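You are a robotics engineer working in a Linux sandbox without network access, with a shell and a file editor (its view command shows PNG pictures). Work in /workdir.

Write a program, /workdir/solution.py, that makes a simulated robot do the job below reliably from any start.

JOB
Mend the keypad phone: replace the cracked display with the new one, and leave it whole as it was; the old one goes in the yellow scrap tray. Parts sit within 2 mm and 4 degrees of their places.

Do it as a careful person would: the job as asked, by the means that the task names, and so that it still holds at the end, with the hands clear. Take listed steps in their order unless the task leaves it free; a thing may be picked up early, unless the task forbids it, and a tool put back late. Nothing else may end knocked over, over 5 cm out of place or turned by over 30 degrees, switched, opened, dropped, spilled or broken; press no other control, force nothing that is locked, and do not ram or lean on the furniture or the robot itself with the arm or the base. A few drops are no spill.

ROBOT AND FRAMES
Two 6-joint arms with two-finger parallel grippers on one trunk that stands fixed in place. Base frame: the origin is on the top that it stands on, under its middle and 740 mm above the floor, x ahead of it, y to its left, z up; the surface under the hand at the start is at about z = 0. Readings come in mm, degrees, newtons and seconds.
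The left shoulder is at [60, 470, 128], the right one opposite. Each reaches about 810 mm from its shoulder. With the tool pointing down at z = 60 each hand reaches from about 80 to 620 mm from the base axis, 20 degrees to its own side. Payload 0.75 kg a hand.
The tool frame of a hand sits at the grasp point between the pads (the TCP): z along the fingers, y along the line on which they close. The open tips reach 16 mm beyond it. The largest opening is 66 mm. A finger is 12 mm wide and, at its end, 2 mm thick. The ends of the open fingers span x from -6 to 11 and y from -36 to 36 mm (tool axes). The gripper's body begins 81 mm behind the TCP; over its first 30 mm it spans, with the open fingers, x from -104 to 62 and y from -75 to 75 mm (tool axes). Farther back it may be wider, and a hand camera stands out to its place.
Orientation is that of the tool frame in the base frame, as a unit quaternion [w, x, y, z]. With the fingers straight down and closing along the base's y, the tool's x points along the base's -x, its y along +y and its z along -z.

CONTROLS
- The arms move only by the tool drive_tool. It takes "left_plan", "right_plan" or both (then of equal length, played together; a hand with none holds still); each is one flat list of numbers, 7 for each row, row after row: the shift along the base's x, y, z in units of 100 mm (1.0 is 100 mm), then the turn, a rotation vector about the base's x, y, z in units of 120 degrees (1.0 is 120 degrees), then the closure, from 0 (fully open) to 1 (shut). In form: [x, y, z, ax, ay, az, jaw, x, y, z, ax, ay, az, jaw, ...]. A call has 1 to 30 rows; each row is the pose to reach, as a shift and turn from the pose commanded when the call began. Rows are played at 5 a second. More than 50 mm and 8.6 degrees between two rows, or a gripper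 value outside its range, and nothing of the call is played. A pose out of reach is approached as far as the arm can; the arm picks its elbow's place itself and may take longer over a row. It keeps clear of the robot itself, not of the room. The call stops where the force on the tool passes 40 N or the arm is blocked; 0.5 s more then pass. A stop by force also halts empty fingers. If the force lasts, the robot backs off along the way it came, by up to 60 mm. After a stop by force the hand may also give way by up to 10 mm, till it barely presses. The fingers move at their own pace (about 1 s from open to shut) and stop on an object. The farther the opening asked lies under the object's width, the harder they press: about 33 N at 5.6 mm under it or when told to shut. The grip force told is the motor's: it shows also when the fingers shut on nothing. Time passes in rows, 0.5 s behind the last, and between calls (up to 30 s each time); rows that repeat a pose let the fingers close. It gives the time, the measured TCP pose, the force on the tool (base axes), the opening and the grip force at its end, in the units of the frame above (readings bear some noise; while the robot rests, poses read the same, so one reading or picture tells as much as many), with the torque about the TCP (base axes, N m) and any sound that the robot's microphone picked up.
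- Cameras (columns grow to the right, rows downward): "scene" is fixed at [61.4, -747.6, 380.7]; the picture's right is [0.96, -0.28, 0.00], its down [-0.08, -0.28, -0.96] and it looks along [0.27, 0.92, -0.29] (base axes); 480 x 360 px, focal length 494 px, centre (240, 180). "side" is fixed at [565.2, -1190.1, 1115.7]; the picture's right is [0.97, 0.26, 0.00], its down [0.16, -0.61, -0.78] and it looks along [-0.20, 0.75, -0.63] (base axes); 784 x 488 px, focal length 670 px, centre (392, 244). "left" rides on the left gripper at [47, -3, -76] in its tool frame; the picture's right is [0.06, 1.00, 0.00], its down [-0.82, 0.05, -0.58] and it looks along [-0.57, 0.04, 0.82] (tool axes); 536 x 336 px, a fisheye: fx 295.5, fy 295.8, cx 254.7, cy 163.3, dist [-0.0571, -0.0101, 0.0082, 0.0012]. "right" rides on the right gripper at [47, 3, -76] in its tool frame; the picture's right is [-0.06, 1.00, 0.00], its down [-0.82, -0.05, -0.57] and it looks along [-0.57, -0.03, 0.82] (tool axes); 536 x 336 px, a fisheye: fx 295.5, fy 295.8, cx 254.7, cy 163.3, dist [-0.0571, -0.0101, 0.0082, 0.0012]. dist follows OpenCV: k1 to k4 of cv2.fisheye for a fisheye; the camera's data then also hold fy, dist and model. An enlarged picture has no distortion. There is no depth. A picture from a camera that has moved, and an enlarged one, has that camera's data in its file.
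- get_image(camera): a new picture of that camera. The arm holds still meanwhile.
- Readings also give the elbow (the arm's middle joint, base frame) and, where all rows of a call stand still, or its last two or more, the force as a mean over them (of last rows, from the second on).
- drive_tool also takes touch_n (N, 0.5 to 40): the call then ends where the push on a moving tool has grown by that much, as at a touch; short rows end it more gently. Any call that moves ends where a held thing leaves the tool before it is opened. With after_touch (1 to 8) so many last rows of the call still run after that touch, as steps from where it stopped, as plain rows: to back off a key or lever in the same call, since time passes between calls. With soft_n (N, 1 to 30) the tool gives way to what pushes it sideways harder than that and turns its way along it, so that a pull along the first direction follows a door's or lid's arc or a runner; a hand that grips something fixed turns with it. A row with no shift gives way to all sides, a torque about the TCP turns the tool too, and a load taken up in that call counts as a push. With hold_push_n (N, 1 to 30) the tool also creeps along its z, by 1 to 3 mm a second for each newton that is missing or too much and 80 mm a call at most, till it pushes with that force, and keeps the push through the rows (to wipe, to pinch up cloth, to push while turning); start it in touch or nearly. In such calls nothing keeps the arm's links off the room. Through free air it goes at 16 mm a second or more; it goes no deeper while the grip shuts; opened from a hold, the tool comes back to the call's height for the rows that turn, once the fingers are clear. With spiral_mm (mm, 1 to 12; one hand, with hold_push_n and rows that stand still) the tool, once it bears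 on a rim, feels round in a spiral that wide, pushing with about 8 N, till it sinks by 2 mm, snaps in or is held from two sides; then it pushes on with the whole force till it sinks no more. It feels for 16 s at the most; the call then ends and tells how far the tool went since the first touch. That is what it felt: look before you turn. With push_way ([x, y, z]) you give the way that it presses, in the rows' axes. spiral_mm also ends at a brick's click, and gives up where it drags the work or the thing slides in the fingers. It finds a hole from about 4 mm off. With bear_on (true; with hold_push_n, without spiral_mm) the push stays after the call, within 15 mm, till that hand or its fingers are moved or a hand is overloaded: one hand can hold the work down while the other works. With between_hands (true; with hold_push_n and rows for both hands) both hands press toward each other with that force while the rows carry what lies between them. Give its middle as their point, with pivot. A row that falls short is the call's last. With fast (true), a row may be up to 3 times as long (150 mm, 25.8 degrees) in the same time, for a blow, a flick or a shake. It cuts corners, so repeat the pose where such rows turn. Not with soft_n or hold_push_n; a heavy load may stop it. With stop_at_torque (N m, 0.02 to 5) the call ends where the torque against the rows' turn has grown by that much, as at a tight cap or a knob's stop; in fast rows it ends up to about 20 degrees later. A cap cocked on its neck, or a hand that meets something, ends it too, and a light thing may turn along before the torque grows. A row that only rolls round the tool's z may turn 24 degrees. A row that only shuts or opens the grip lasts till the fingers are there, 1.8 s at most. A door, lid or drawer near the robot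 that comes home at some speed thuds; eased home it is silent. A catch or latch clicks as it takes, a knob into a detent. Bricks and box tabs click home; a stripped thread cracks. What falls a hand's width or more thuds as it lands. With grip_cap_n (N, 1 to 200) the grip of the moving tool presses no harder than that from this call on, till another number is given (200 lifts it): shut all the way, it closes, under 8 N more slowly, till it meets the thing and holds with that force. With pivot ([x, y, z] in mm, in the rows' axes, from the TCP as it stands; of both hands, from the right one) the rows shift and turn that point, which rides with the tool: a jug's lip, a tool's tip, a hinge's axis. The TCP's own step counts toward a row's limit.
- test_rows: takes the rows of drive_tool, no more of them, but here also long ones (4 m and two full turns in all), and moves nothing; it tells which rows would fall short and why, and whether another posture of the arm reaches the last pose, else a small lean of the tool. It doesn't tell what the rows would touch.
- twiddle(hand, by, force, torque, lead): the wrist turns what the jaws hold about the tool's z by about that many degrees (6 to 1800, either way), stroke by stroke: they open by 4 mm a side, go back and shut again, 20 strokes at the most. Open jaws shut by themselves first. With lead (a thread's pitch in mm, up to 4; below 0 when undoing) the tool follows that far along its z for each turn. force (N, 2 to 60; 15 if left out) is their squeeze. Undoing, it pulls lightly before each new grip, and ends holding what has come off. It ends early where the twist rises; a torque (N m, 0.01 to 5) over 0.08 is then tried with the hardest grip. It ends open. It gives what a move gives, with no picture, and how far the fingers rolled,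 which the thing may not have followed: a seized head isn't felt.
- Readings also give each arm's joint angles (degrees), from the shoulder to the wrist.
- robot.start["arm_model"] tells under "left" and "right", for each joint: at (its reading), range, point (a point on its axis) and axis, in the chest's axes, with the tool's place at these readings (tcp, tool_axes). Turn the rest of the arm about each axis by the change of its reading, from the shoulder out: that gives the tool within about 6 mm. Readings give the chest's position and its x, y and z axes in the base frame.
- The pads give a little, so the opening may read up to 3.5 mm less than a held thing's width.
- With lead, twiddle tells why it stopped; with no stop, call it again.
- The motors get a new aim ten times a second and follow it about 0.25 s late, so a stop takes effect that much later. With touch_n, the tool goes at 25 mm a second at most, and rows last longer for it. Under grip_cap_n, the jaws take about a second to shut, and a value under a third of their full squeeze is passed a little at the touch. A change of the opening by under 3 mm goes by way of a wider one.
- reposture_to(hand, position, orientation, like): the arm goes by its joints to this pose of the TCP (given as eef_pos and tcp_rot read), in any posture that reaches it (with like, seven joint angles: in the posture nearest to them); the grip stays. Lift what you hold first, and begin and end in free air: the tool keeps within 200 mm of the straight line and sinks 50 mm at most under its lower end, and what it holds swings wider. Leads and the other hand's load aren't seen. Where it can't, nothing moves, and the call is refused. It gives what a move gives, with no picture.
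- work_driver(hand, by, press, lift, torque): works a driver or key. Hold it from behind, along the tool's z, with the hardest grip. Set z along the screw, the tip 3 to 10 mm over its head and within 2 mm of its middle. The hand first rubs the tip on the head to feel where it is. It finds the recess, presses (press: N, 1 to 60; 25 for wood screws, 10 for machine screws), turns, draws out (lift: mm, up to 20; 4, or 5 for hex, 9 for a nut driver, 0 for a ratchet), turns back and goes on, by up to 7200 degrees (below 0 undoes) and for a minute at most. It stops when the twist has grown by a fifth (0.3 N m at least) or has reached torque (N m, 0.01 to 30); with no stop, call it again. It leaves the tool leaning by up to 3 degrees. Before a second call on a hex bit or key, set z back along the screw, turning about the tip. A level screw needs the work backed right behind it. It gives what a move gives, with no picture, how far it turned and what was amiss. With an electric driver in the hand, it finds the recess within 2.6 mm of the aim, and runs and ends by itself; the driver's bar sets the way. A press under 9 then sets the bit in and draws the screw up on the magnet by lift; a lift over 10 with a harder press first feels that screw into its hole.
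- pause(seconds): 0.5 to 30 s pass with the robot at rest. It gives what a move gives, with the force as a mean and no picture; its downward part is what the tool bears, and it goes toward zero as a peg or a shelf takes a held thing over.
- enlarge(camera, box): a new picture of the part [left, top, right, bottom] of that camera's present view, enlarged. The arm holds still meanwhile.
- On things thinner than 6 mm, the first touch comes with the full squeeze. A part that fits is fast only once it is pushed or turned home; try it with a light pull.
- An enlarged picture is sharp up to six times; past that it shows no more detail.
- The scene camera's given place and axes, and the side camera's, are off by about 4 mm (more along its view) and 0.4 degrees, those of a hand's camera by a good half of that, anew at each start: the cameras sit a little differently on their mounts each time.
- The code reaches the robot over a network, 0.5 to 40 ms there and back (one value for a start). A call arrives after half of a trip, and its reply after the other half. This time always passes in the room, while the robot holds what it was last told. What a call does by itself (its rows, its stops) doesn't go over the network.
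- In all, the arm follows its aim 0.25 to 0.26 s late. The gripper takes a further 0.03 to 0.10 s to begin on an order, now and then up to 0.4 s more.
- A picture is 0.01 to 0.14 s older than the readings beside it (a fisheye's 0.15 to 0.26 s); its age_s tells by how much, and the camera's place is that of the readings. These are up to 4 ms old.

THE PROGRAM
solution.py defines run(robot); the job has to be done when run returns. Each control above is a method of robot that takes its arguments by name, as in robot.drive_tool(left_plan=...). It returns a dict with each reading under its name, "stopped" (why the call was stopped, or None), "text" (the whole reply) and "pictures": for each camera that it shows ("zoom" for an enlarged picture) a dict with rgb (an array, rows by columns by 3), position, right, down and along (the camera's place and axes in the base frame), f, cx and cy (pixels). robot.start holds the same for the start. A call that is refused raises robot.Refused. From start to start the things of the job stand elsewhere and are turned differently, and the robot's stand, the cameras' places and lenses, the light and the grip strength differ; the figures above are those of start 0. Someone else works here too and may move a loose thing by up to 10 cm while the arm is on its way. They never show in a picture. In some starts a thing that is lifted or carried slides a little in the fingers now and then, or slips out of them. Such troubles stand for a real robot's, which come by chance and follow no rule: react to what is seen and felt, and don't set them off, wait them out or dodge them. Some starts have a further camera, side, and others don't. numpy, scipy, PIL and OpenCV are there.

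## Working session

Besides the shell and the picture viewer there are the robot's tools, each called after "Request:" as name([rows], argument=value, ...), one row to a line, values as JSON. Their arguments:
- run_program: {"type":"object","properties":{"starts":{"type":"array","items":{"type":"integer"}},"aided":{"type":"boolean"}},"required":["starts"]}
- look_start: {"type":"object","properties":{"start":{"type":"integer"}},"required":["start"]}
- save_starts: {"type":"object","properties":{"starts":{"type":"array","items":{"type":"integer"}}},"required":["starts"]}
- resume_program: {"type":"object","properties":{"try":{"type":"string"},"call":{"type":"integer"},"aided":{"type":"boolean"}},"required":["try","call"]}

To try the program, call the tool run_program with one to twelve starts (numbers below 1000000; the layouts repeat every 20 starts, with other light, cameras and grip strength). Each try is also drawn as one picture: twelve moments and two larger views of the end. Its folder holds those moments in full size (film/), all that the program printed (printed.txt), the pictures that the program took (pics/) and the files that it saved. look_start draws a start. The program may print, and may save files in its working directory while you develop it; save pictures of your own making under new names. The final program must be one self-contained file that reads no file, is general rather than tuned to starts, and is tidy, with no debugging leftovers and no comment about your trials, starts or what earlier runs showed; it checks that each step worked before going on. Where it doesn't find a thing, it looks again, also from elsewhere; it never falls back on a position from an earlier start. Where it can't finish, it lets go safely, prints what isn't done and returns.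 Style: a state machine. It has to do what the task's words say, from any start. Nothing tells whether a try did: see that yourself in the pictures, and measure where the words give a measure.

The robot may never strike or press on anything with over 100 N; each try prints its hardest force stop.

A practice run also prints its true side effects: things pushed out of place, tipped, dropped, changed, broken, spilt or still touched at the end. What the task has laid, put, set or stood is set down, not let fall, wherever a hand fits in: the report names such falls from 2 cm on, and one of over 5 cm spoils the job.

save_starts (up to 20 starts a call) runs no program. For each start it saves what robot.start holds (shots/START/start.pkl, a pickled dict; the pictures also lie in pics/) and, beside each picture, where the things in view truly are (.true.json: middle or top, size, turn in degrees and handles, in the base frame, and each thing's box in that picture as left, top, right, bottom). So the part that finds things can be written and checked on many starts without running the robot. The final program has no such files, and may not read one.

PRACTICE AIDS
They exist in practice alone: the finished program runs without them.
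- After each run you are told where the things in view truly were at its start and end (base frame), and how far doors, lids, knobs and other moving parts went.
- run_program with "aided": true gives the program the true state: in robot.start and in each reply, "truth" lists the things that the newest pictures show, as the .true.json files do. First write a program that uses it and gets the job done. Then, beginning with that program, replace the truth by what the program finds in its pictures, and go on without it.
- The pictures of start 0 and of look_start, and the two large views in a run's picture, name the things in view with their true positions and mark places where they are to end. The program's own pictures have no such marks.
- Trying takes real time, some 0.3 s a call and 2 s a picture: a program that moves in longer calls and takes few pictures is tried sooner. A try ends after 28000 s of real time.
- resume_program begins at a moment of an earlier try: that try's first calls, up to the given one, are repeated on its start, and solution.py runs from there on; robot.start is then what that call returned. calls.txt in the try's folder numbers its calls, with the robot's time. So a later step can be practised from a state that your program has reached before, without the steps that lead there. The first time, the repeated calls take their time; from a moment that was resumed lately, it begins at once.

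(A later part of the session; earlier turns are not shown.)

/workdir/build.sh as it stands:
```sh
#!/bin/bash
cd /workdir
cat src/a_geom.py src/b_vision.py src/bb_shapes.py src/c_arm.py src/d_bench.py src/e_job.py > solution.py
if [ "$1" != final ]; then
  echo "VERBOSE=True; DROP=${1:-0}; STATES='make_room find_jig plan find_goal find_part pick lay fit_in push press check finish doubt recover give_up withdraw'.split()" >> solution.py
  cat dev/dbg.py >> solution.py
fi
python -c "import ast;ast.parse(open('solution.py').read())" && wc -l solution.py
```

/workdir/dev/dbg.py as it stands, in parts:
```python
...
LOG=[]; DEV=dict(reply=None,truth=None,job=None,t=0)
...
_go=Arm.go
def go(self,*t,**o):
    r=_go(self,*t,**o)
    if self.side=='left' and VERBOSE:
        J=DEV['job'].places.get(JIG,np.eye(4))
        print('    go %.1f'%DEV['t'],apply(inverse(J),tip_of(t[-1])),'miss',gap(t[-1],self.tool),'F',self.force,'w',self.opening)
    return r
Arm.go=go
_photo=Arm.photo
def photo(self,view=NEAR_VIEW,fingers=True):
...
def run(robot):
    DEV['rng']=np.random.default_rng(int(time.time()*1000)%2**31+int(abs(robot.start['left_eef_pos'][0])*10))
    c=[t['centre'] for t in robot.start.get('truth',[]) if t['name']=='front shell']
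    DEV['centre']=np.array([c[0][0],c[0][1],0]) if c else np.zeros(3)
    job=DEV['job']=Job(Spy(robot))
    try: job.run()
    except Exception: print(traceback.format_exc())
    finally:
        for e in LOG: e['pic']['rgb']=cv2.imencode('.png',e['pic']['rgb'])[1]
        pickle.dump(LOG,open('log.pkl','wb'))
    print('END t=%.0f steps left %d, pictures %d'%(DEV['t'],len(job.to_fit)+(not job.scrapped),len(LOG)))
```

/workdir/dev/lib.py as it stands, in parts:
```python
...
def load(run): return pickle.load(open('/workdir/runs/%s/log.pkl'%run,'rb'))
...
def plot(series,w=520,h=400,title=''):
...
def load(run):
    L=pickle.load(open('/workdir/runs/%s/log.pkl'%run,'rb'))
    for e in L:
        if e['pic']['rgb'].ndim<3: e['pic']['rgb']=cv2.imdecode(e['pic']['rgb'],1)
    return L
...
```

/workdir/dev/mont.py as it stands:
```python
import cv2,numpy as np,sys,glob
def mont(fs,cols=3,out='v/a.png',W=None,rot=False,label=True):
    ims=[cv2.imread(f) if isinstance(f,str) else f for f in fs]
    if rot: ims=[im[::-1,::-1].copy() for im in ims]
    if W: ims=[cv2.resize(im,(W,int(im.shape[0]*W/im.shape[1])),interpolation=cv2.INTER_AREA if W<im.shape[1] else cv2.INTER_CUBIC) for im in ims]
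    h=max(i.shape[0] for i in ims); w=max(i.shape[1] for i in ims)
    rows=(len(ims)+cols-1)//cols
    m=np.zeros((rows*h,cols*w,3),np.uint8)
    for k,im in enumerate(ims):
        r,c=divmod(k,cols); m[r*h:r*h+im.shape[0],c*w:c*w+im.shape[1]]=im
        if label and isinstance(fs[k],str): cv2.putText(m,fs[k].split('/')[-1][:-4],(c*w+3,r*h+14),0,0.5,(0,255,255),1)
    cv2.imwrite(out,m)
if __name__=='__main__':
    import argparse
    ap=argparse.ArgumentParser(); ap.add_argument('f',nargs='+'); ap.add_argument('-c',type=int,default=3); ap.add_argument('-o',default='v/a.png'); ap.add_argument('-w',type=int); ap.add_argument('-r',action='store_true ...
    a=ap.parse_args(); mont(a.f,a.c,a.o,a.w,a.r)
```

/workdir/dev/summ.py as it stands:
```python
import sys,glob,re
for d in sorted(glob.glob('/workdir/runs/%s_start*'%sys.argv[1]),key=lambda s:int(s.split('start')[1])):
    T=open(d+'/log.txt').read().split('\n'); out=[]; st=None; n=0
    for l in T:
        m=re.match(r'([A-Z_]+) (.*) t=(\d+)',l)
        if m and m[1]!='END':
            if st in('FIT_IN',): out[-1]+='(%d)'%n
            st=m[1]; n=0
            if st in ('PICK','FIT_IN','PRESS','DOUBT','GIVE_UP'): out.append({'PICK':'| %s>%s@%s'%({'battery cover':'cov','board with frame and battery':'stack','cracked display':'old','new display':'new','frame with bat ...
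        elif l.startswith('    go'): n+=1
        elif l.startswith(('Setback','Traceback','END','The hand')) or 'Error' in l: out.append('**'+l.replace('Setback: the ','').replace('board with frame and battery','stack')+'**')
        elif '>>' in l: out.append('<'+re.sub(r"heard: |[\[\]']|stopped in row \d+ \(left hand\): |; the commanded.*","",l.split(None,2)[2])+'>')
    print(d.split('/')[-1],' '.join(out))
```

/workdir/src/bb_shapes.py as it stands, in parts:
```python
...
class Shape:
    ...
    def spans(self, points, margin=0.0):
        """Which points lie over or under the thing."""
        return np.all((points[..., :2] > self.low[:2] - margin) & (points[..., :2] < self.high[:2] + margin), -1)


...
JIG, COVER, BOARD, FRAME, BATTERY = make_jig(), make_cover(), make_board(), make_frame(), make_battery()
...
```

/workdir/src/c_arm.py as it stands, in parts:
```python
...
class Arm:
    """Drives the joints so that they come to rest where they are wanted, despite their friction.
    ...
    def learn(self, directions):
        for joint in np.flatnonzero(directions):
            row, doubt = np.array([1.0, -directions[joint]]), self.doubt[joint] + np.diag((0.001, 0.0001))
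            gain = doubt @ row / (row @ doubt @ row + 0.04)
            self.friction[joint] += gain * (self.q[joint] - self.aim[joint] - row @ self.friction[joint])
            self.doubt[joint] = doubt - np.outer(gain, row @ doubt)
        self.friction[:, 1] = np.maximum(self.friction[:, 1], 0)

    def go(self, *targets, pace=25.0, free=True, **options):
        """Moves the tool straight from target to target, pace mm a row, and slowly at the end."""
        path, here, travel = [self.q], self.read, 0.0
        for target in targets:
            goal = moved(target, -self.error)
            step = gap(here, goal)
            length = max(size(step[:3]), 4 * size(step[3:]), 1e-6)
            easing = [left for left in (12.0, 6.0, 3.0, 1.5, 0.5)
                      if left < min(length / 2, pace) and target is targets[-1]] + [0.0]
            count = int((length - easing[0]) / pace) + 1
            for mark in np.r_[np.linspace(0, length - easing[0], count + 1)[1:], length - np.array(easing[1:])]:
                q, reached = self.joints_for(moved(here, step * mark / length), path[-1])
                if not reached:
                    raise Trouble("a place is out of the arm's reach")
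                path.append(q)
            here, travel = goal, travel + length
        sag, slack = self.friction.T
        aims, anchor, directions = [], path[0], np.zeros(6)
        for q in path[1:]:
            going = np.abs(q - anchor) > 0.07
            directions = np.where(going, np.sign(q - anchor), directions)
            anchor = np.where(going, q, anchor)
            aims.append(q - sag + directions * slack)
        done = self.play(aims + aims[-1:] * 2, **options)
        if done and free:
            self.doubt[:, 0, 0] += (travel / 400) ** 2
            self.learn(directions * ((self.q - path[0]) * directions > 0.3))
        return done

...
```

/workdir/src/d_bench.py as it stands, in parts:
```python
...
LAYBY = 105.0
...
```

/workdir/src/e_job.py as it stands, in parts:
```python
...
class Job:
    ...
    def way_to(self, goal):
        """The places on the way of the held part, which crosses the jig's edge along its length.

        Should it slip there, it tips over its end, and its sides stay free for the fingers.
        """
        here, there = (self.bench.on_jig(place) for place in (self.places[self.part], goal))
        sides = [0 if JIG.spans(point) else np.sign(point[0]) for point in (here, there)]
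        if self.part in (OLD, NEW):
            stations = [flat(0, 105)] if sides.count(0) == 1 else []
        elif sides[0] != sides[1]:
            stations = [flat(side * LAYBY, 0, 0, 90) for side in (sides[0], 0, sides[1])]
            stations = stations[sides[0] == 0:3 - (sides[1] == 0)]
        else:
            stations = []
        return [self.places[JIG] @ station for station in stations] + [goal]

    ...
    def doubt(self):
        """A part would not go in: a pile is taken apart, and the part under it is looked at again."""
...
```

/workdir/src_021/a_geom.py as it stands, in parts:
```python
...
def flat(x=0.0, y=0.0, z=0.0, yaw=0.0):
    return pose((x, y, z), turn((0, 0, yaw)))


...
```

```bash
cd /workdir && python - <<'E'
def sub(f,a,b):
    s=open(f).read(); assert s.count(a)==1,(f,a,s.count(a)); open(f,'w').write(s.replace(a,b))
J='src/e_job.py'; A='src/c_arm.py'; D='dev/dbg.py'
sub(J,"sides = [0 if JIG.spans(point) else np.sign(point[0]) for point in (here, there)]","sides = [0 if JIG.spans(point) else int(np.sign(point[0])) for point in (here, there)]")
sub(J,"""            stations = [flat(side * LAYBY, 0, 0, 90) for side in (sides[0], 0, sides[1])]
            stations = stations[sides[0] == 0:3 - (sides[1] == 0)]
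""","""            stations = [flat(side * LAYBY, 0, 0, 90) for side in dict.fromkeys((sides[0], 0, sides[1]))]
""")
sub(A,"self.learn(directions * ((self.q - path[0]) * directions > 0.3))","self.learn(directions * ((path[-1] - path[0]) * directions > 0.3))")
sub(A,"""            gain = doubt @ row / (row @ doubt @ row + 0.04)
            self.friction[joint] += gain * (self.q[joint] - self.aim[joint] - row @ self.friction[joint])
""","""            surprise = self.q[joint] - self.aim[joint] - row @ self.friction[joint]
            doubt[0, 0] += 0.1 * max(surprise ** 2 - 0.25, 0)
            gain = doubt @ row / (row @ doubt @ row + 0.04)
            self.friction[joint] += gain * surprise
""")
sub(D,"_photo=Arm.photo","""_learn=Arm.learn; JLOG=[]
def learn(self,d):
    if self.side=='left': JLOG.append(np.r_[self.q,self.aim,d,self.friction.T.ravel(),DEV['q0']])
    _learn(self,d)
Arm.learn=learn
_photo=Arm.photo""")
sub(D,"    r=_go(self,*t,**o)\n","    DEV['q0']=self.q.copy(); r=_go(self,*t,**o)\n")
sub(D,"        pickle.dump(LOG,open('log.pkl','wb'))","        pickle.dump(LOG,open('log.pkl','wb')); np.save('joints.npy',np.array(JLOG))")
E
./build.sh 0
```

```text
1460 solution.py
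```

Request:
run_program(starts=[4,8], aided=true)

```text
start 4: the program ran to its end; ended at 327 s after 189 calls; force stops 0; side effects: none; picture: runs/023_start4/film.png
truly, at the start (base frame, mm): new display middle [183.0, 220.0, 14.0], turned -90.0 degrees; front shell middle [213.0, 30.0, 24.0], turned -90.0 degrees; battery cover middle [213.0, 30.0, 29.0], turned -90.0 degrees; yellow scrap tray top [318.0, 245.0, 4.0], turned 90.0 degrees; leaflet middle [518.0, 71.0, 133.0], turned -89.0 degrees; scrap tray middle [318.0, 245.0, 12.0], turned -90.0 degrees; wide camera middle [285.0, -385.0, 15.0], turned -90.0 degrees; loudspeaker middle [229.0, -385.0, 15.0], turned -90.0 degrees; card reader middle [341.0, -385.0, 15.0], turned -90.0 degrees
truly, at the end (base frame, mm): new display middle [213.0, 56.0, 24.0], turned -90.0 degrees; front shell middle [213.0, 30.0, 24.0], turned -90.0 degrees; battery cover middle [213.0, 30.0, 29.0], turned -90.0 degrees; cracked display middle [313.0, 242.0, 6.0], turned -90.0 degrees; yellow scrap tray top [318.0, 245.0, 4.0], turned 90.0 degrees; scrap tray middle [318.0, 245.0, 12.0], turned -90.0 degrees; card reader middle [341.0, -385.0, 15.0], turned -90.0 degrees; wide camera middle [285.0, -385.0, 15.0], turned -90.0 degrees; loudspeaker middle [229.0, -385.0, 15.0], turned -90.0 degrees; camera bezel middle [341.0, -443.0, 15.0], turned -90.0 degrees; zoom camera middle [285.0, -443.0, 15.0], turned -90.0 degrees; leaflet middle [518.0, 71.0, 133.0], turned -89.0 degrees; vibration motor middle [229.0, -443.0, 15.0], turned -90.0 degrees; small parts board middle [266.0, -443.0, 7.0], turned -90.0 degrees; headphone socket middle [173.0, -385.0, 16.0], turned -90.0 degrees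; chip shield middle [285.0, -501.0, 15.0], turned -90.0 degrees
END t=327 steps left 0, pictures 50

start 8: the program ran to its end; ended at 334 s after 191 calls; force stops 0; side effects: none; picture: runs/023_start8/film.png
truly, at the start (base frame, mm): new display middle [283.0, 170.0, 14.0], turned -90.0 degrees; front shell middle [313.0, -20.0, 24.0], turned -90.0 degrees; battery cover middle [313.0, -20.0, 29.0], turned -90.0 degrees; yellow scrap tray top [418.0, 195.0, 4.0], turned 90.0 degrees; scrap tray middle [418.0, 195.0, 12.0], turned -90.0 degrees; leaflet middle [638.0, 88.0, 133.0], turned -91.0 degrees; loudspeaker middle [329.0, -435.0, 15.0], turned -90.0 degrees; wide camera middle [385.0, -435.0, 15.0], turned -90.0 degrees; headphone socket middle [273.0, -435.0, 16.0], turned -90.0 degrees; card reader middle [441.0, -435.0, 15.0], turned -90.0 degrees; vibration motor middle [329.0, -493.0, 15.0], turned -90.0 degrees
truly, at the end (base frame, mm): new display middle [313.0, 6.0, 24.0], turned -90.0 degrees; front shell middle [313.0, -20.0, 24.0], turned -90.0 degrees; battery cover middle [313.0, -20.0, 29.0], turned -90.0 degrees; cracked display middle [410.0, 195.0, 6.0], turned -89.0 degrees; yellow scrap tray top [418.0, 195.0, 4.0], turned 90.0 degrees; scrap tray middle [418.0, 195.0, 12.0], turned -90.0 degrees; leaflet middle [638.0, 88.0, 133.0], turned -91.0 degrees; loudspeaker middle [329.0, -435.0, 15.0], turned -90.0 degrees; headphone socket middle [273.0, -435.0, 16.0], turned -90.0 degrees; wide camera middle [385.0, -435.0, 15.0], turned -90.0 degrees; vibration motor middle [329.0, -493.0, 15.0], turned -90.0 degrees; earpiece middle [273.0, -493.0, 15.0], turned -90.0 degrees; zoom camera middle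 [385.0, -493.0, 15.0], turned -90.0 degrees; small parts board middle [366.0, -493.0, 7.0], turned -90.0 degrees; camera bezel middle [441.0, -493.0, 15.0], turned -90.0 degrees; port board middle [329.0, -551.0, 15.0], turned -90.0 degrees
END t=334 steps left 0, pictures 51
```

```bash
cd /workdir && python dev/summ.py 023; cat > /tmp/a.py <<'E'
exec(open('dev/lib.py').read())
ims=[]
for r in ('023_start4','023_start8'):
    J=np.load('runs/%s/joints.npy'%r); q,aim,d=J[:,:6],J[:,6:12],J[:,12:18]; q0=J[:,30:36]
    for j in (3,4,5):
        mv=np.abs(q-q0)[:,j]>.3
        ims.append(plot([(q[m,5],(q-aim)[m,j],0) for m in ((d[:,j]>0)&mv,(d[:,j]<0)&mv,~mv)],title='%s joint %d (blue +, red -, green still)'%(r,j),w=480,h=330))
mont(ims,3)
E
python /tmp/a.py
```

```text
023_start4 | cov>a@31 <pop> | stack>a@83 <pop> | old>s@143 | new>h@194 fit_in(7) | stack>h@236 fit_in <snap>(4) | cov>h@277 fit_in(5) <snap> **END t=327 steps left 0, pictures 50**
023_start8 | cov>a@31 <pop> | stack>a@85 <pop> | old>s@147 | new>h@196 fit_in(7) | stack>h@238 fit_in(4) <snap> | cov>h@281 fit_in <snap>(5) **END t=334 steps left 0, pictures 51**
```

View /workdir/v/a.png

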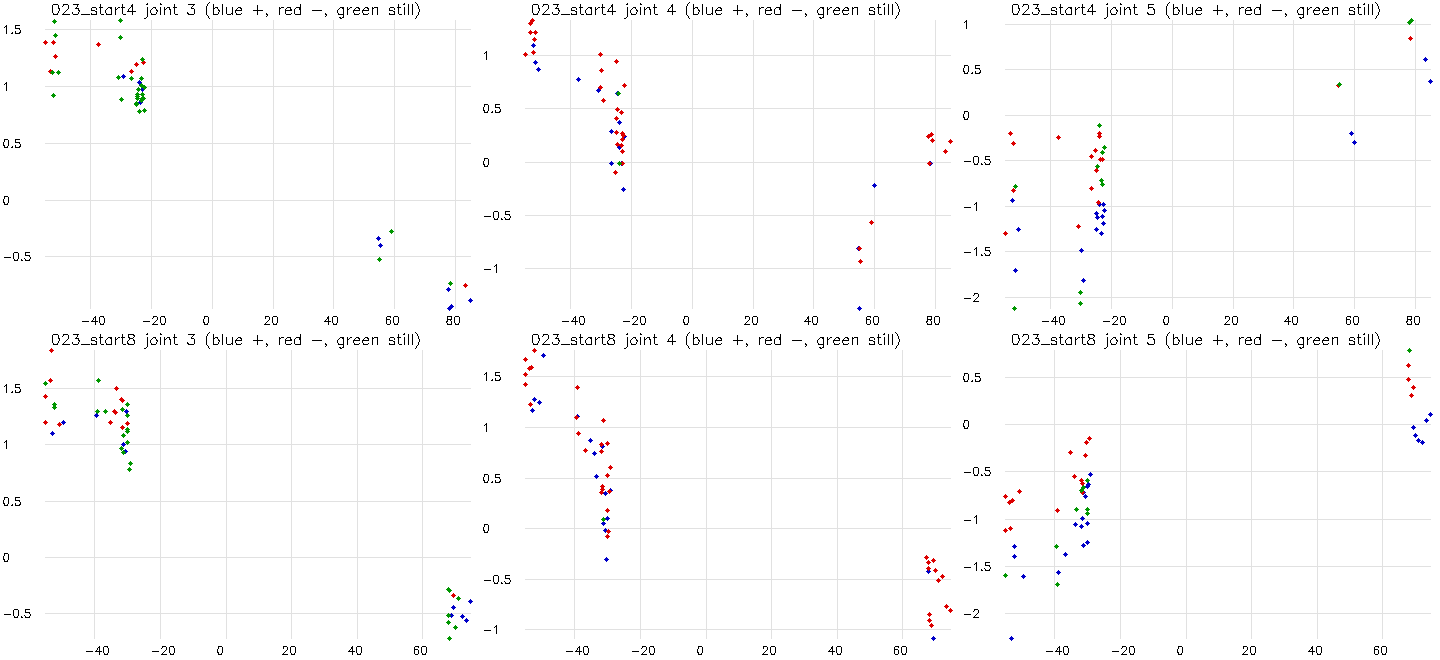

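```bash
cd /workdir && ls && cat build.sh && wc -l src/*.py dev/*.py && cat src/a_geom.py src/b_vision.py
```

```text
build.sh
dev
pics
runs
shots
solution.py
src
src_020
src_021
start0
v
#!/bin/bash
cd /workdir
cat src/a_geom.py src/b_vision.py src/bb_shapes.py src/c_arm.py src/d_bench.py src/e_job.py > solution.py
if [ "$1" != final ]; then
  echo "VERBOSE=True; DROP=${1:-0}; STATES='make_room find_jig plan find_goal find_part pick lay fit_in push press check finish doubt recover give_up withdraw'.split()" >> solution.py
  cat dev/dbg.py >> solution.py
fi
python -c "import ast;ast.parse(open('solution.py').read())" && wc -l solution.py
    78 src/a_geom.py
   267 src/b_vision.py
   123 src/bb_shapes.py
   199 src/c_arm.py
   200 src/d_bench.py
   470 src/e_job.py
    10 dev/an1.py
    13 dev/an2.py
    15 dev/an3.py
    10 dev/an4.py
    82 dev/ba.py
    51 dev/ba1.py
    48 dev/ba2.py
    38 dev/ba3.py
    14 dev/ba_run.py
    67 dev/base0.py
   122 dev/dbg.py
    18 dev/ev1.py
    33 dev/exp1.py
    33 dev/exp2.py
    14 dev/exp3.py
    17 dev/inhand.py
    62 dev/lib.py
    16 dev/mont.py
    13 dev/summ.py
    90 dev/vis0.py
  2103 total
import re

import cv2
import numpy as np
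from scipy.ndimage import gaussian_filter1d
from scipy.spatial.transform import Rotation


# ---------------------------------------------------------------------------
# Poses: 4 x 4 matrices, millimetres and degrees
# ---------------------------------------------------------------------------

def turn(vector):
    return Rotation.from_rotvec(np.array(vector, float), degrees=True).as_matrix()


def pose(place=(0, 0, 0), axes=None):
    matrix = np.eye(4)
    matrix[:3, 3] = place
    if axes is not None:
        matrix[:3, :3] = axes
    return matrix


def flat(x=0.0, y=0.0, z=0.0, yaw=0.0):
    return pose((x, y, z), turn((0, 0, yaw)))


def inverse(matrix):
    return pose(-matrix[:3, :3].T @ matrix[:3, 3], matrix[:3, :3].T)


def apply(matrix, points):
    return np.asarray(points, float) @ matrix[:3, :3].T + matrix[:3, 3]


def nudge(matrix, step):
    """The pose moved by a shift and a turn in its own axes."""
    return matrix @ pose(step[:3], turn(step[3:]))


def offset(start, end):
    """The shift and turn, in the axes of start, that lead to end."""
    change = inverse(start) @ end
    return np.r_[change[:3, 3], Rotation.from_matrix(change[:3, :3]).as_rotvec(degrees=True)]


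def gap(start, end):
    """The shift and turn, in the outer axes, that lead from start to end."""
    spin = Rotation.from_matrix(end[:3, :3] @ start[:3, :3].T).as_rotvec(degrees=True)
    return np.r_[end[:3, 3] - start[:3, 3], spin]


def moved(matrix, step):
    """The pose moved by a shift and a turn in the outer axes."""
    return pose(matrix[:3, 3] + step[:3], turn(step[3:]) @ matrix[:3, :3])


def raised(matrix, height):
    return pose((0, 0, height)) @ matrix


def yaw_of(matrix):
    return np.degrees(np.arctan2(matrix[1, 0] - matrix[0, 1], matrix[0, 0] + matrix[1, 1]))


def tilt_of(matrix):
    return np.degrees(np.arccos(np.clip(matrix[2, 2], -1, 1)))


def wrap(angle, period=360.0):
    return (angle + period / 2) % period - period / 2


def size(vector):
    return float(np.linalg.norm(vector))


# ---------------------------------------------------------------------------
# Pictures, and the fitting of edge models to them
# ---------------------------------------------------------------------------

class Picture:
    """A picture with its lens, and the pixels that something nearer covers."""

    def __init__(self, data):
        self.rgb = np.asarray(data["rgb"], np.float32)
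        self.focal = np.array([data["f"], data.get("fy", data["f"])], float)
        self.centre = np.array([data["cx"], data["cy"]], float) - 0.5
        self.bend = np.array(data["dist"], float) if data.get("model") == "fisheye" else None
        axes = np.array([data["right"], data["down"], data["along"]], float).T
        self.camera = pose(data["position"], Rotation.from_matrix(axes).as_matrix())
        self.covered = np.zeros(self.rgb.shape[:2], np.uint8)
        self.gradients = {}

    def project(self, points):
        """The pixels of points given in the camera's frame."""
        if self.bend is None:
            return points[..., :2] / np.maximum(points[..., 2:], 1.0) * self.focal + self.centre
        radius = np.maximum(np.linalg.norm(points[..., :2], axis=-1, keepdims=True), 1e-9)
        angle = np.minimum(np.arctan2(radius, points[..., 2:]), 1.4)
        angle = angle * np.polyval(np.r_[self.bend[::-1], 1.0], angle ** 2)
        return points[..., :2] / radius * angle * self.focal + self.centre

    def shows(self, pixels):
        rows, columns = self.covered.shape
        u, v = pixels[..., 0], pixels[..., 1]
        inside = (u > 3) & (u < columns - 4) & (v > 3) & (v < rows - 4)
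        free = self.covered[np.clip(v, 0, rows - 1).astype(int), np.clip(u, 0, columns - 1).astype(int)] == 0
        return inside & free

    def cover(self, bodies, grow):
        """Marks convex bodies, each a set of points in the camera's frame, as covering."""
        for body in bodies:
            hull = cv2.convexHull(np.clip(self.project(body), -2e4, 2e4).astype(np.int32))
            cv2.fillConvexPoly(self.covered, hull, 1)
        self.covered = cv2.dilate(self.covered, np.ones((2 * grow + 1,) * 2, np.uint8))

    def gradient(self, blur):
        if blur not in self.gradients:
            self.gradients[blur] = gradient(self.rgb, blur)
        return self.gradients[blur]

    def sample(self, pixels):
        pixels = pixels.astype(np.float32)
        return cv2.remap(self.rgb, pixels[..., 0], pixels[..., 1], cv2.INTER_LINEAR,
                         borderMode=cv2.BORDER_REPLICATE)


def gradient(image, blur):
    smooth = cv2.GaussianBlur(image, (0, 0), blur)
    return [cv2.Sobel(smooth, cv2.CV_32F, *order, scale=blur / 8) for order in ((1, 0), (0, 1))]


class Edges:
    """Points on a thing's edges, with the colour step expected from outside to inside (zero: any).

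    A point of a standing wall has a foot; seen from outside, the wall's outline is at that foot.
    """

    FIELDS = ("points", "along", "outward", "foot", "bevel", "step")

    def __init__(self, points, along, outward, step, foot=None, bevel=0.0):
        self.points = np.array(points, float)
        count = len(self.points)
        self.along = np.broadcast_to(np.array(along, float), (count, 3))
        self.outward = np.broadcast_to(np.array(outward, float), (count, 3))
        self.foot = np.broadcast_to(self.points[:, 2] if foot is None else foot, count)
        self.bevel = np.broadcast_to(bevel, count)
        self.step = np.broadcast_to(np.array(step, float), (count, 3))

    def __add__(self, other):
        return Edges(**{key: np.concatenate([getattr(self, key), getattr(other, key)])
                        for key in self.FIELDS})

    def where(self, keep):
        return Edges(**{key: getattr(self, key)[keep] for key in self.FIELDS})

    def thinned(self, count):
        return self.where(slice(None, None, max(1, len(self.points) // count)))

    def placed(self, matrix):
        axes = matrix[:3, :3].T
        return Edges(apply(matrix, self.points), self.along @ axes, self.outward @ axes,
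                     self.step, self.foot + matrix[2, 3], self.bevel)

    def seen_from(self, eye):
        points = self.points - self.outward * self.bevel[:, None]
        facing = ((eye - self.points) * self.outward).sum(1) > 0
        points[:, 2] = np.where(facing, self.foot + self.bevel, points[:, 2] - self.bevel)
        return points


def line(start, end, outward, step, spacing=1.5, **wall):
    start, end = np.array(start, float), np.array(end, float)
    count = max(2, int(size(end - start) / spacing) + 1)
    return Edges(np.linspace(start, end, count), (end - start) / size(end - start), outward, step, **wall)


def arc(centre, radius, step, angles=(0, 360), spacing=1.5, **wall):
    count = max(2, int(np.radians(angles[1] - angles[0]) * radius / spacing))
    angle = np.radians(angles[0] + (np.arange(count) + 0.5) / count * (angles[1] - angles[0]))
    outward = np.c_[np.cos(angle), np.sin(angle), 0 * angle]
    return Edges(centre + radius * outward, np.cross((0, 0, 1), outward), outward, step, **wall)


def rectangle(xs, ys, z, step, corner=0.0, spacing=1.5, **wall):
    (x0, x1), (y0, y1), trim = xs, ys, max(corner, 0.8)
    edges = (line((x0, y0 + trim, z), (x0, y1 - trim, z), (-1, 0, 0), step, spacing, **wall)
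             + line((x1, y0 + trim, z), (x1, y1 - trim, z), (1, 0, 0), step, spacing, **wall)
             + line((x0 + trim, y0, z), (x1 - trim, y0, z), (0, -1, 0), step, spacing, **wall)
             + line((x0 + trim, y1, z), (x1 - trim, y1, z), (0, 1, 0), step, spacing, **wall))
    if corner > 2:
        centres = [(x1 - corner, y1 - corner), (x0 + corner, y1 - corner),
                   (x0 + corner, y0 + corner), (x1 - corner, y0 + corner)]
        for k, centre in enumerate(centres):
            edges += arc((*centre, z), corner, step, (90 * k, 90 * k + 90), spacing, **wall)
    return edges


def behind(eye, points, low, high):
    """Which points the box hides from the eye; all in the box's frame."""
    way = points - eye
    way[np.abs(way) < 1e-9] = 1e-9
    near, far = (low - eye) / way, (high - eye) / way
    enter, leave = np.minimum(near, far).max(1), np.maximum(near, far).min(1)
    return (enter < leave) & (enter < 1) & (leave > 0)


def trace(picture, edges, seen):
    """Where the edges of a thing at the pose seen (in the camera's frame) fall in the picture."""
    points = edges.seen_from(inverse(seen)[:3, 3])
    local = apply(seen, points)
    pixels = picture.project(local)
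    along = picture.project(apply(seen, points + 0.1 * edges.along)) - pixels
    normals = np.c_[along[:, 1], -along[:, 0]] / np.maximum(np.linalg.norm(along, axis=1), 1e-9)[:, None]
    outward = picture.project(apply(seen, points + 0.1 * edges.outward)) - pixels
    normals *= np.where((outward * normals).sum(1) < 0, -1, 1)[:, None]
    pixels = pixels + normals * (edges.bevel * picture.focal[0] / np.maximum(local[:, 2], 1.0))[:, None]
    return points, pixels, normals


def find_steps(picture, pixels, normals, steps, reach):
    """For each pixel: how far along its normal the colour step lies, and how steep it is."""
    run = np.arange(-reach - 1, reach + 1.01, 0.5)
    middle = pixels[:, None] + run[None, :, None] * normals[:, None]
    aside = normals[:, None, ::-1] * (-1.5, 1.5)
    colours = sum(picture.sample(middle + k * aside) for k in (-1, 0, 1)) / 3
    change = -2 * gaussian_filter1d(colours, 2, axis=1, order=1, mode="nearest")
    slope = np.where(steps.any(1)[:, None], (change * steps[:, None]).sum(2), np.linalg.norm(change, axis=2))
    peaks = (slope[:, 1:-1] >= slope[:, :-2]) & (slope[:, 1:-1] > slope[:, 2:])
    worth = np.sqrt(np.maximum(slope[:, 1:-1], 0)) * peaks * np.exp(-0.7 * (run[1:-1] / reach) ** 2)
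    row, best = np.arange(len(pixels)), worth.argmax(1) + 1
    before, peak, after = slope[row, best - 1], slope[row, best], slope[row, best + 1]
    fraction = np.clip(0.5 * (before - after) / np.minimum(before - 2 * peak + after, -1e-6), -1, 1)
    return run[best] + 0.5 * fraction, peak * peaks[row, best - 1]


class Fit:
    """A thing's pose in the camera's frame, with the points of its edges that were in view and found."""

    def __init__(self, seen, visible, hits):
        self.seen, self.visible, self.hits = seen, visible, hits
        self.found = int(hits.sum())
        self.share = self.found / max(int(visible.sum()), 1)
        self.marks = 0


def fit(picture, edges, seen, prior, sigma, reaches=(8, 5, 3, 2)):
    """Refines the pose seen; sigma is the trust in the prior pose, along and about the thing's axes."""
    faint, noise = 1.5, 0.7
    trust = np.diag(1.0 / np.array(sigma, float) ** 2)
    for reach in reaches:
        points, pixels, normals = trace(picture, edges, seen)
        visible = picture.shows(pixels)
        distance, steepness = find_steps(picture, pixels, normals, edges.step, reach)
        usable = visible & (steepness > faint)
        slopes = np.array([((picture.project(apply(nudge(seen, 0.01 * unit), points))
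                             - picture.project(apply(seen, points))) * normals).sum(1) * 100
                           for unit in np.eye(6)]).T
        drift, change = offset(prior, seen), np.zeros(6)
        for width in (reach, reach / 2, reach / 3, reach / 4, reach / 4):
            rest = distance - slopes @ change
            weight = usable * np.minimum(steepness / (4 * faint), 1) / (1 + (rest / width) ** 2) ** 2 / noise ** 2
            knowledge = slopes.T @ (weight[:, None] * slopes) + trust
            change = np.linalg.solve(knowledge, slopes.T @ (weight * distance) - trust @ drift)
        seen = nudge(seen, change)
    return Fit(seen, visible, usable & (np.abs(distance - slopes @ change) < 0.8))


def agreement(across, down, normals, steps):
    """From -1 to 1: how well colour gradients agree with edges of these outward normals and steps."""
    inward = -(across * normals[..., :1] + down * normals[..., 1:2])
    signed = (inward * steps).sum(-1) / (np.hypot((across * steps).sum(-1), (down * steps).sum(-1)) + 4.0)
    loose = np.linalg.norm(inward, axis=-1) / (np.sqrt((across ** 2 + down ** 2).sum(-1)) + 4.0)
    return np.where(steps.any(-1), signed * np.abs(signed), 1.2 * loose ** 4 - 0.2)


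def scan(picture, edges, starts, blur):
    """How well the edges match the picture at each of the poses, which lie near one another."""
    across, down = picture.gradient(blur)
    points, _, normals = trace(picture, edges, starts[len(starts) // 2])
    pixels = picture.project(points @ starts[:, :3, :3].transpose(0, 2, 1) + starts[:, None, :3, 3])
    u = np.clip(pixels[..., 0] + 0.5, 0, across.shape[1] - 1).astype(int)
    v = np.clip(pixels[..., 1] + 0.5, 0, across.shape[0] - 1).astype(int)
    return (agreement(across[v, u], down[v, u], normals, edges.step) * picture.shows(pixels)).sum(1)


def grid(seen, **spans):
    """The poses on a grid round seen; spans give (half width, step) along x, y, z or about rx, ry, rz."""
    runs = [np.arange(-round(spans[key][0] / spans[key][1]), round(spans[key][0] / spans[key][1]) + 1)
            * spans[key][1] if key in spans else [0.0] for key in ("x", "y", "z", "rx", "ry", "rz")]
    steps = np.stack(np.meshgrid(*runs, indexing="ij"), -1).reshape(-1, 6)
    changes = np.tile(np.eye(4), (len(steps), 1, 1))
    changes[:, :3, :3], changes[:, :3, 3] = turn(steps[:, 3:]), steps[:, :3]
    return seen @ changes


def search(picture, edges, seen, sigma, blur=2.5, **spans):
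    """Scans a grid of poses round seen and refines the best of them."""
    starts = grid(seen, **spans)
    best = starts[scan(picture, edges.thinned(110), starts, blur).argmax()]
    return fit(picture, edges, best, best, sigma, (2 * blur, 1.5 * blur, 3, 2))


def plan_view(picture, seen, radius, cell):
    """The plane z = 0 of the frame seen, as from straight above (rows along y), and where it is in view."""
    run = np.arange(-radius, radius + cell / 2, cell)
    points = np.stack([*np.meshgrid(run, run), np.zeros((len(run),) * 2)], -1)
    local = apply(seen, points)
    pixels = picture.project(local)
    return points, picture.sample(pixels), picture.shows(pixels) & (local[..., 2] > 20)


def hunt(picture, edges, seen, radius, count):
    """The likeliest poses, with their scores, of a thing that lies at any yaw on the plane of the frame seen."""
    cell, edges = 1.5, edges.thinned(70)
    top, margin = np.median(edges.points[:, 2]), int(np.abs(edges.points).max() * 1.5 / cell) + 8
    points, view, shown = plan_view(picture, seen @ flat(z=top), radius + margin * cell, cell)
    across, down = gradient(view, 1.0)
    eye, span, responses = inverse(seen)[:3, 3], len(view) - 2 * margin, {}
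    best, best_yaw = np.full((span, span), -np.inf, np.float32), np.zeros((span, span))
    for yaw in range(0, 360, 4):
        turned = edges.placed(flat(yaw=yaw))
        spots = turned.seen_from(eye)
        spots = eye + (spots - eye) * ((eye[2] - top) / (eye[2] - spots[:, 2:]))
        cells = np.clip(np.round(spots[:, :2] / cell), -margin, margin).astype(int) + margin
        sectors = np.round(np.degrees(np.arctan2(turned.outward[:, 1], turned.outward[:, 0])) / 20) % 18
        score = np.zeros((span, span), np.float32)
        for (u, v), sector, step in zip(cells, sectors, turned.step):
            key = (sector, *step)
            if key not in responses:
                response = agreement(across, down, turn((0, 0, 20 * sector))[:2, 0], step) * shown
                responses[key] = cv2.dilate(response.astype(np.float32), np.ones((3, 3), np.uint8))
            score += responses[key][v:v + span, u:u + span]
        best_yaw[score > best] = yaw
        best = np.maximum(best, score)
    guesses = []
    for _ in range(count):
        v, u = np.unravel_index(best.argmax(), best.shape)
        guesses.append((best[v, u], seen @ flat(*points[v + margin, u + margin, :2], 0, best_yaw[v, u])))
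        cv2.circle(best, (int(u), int(v)), 5, -1e9, -1)
    return guesses
```

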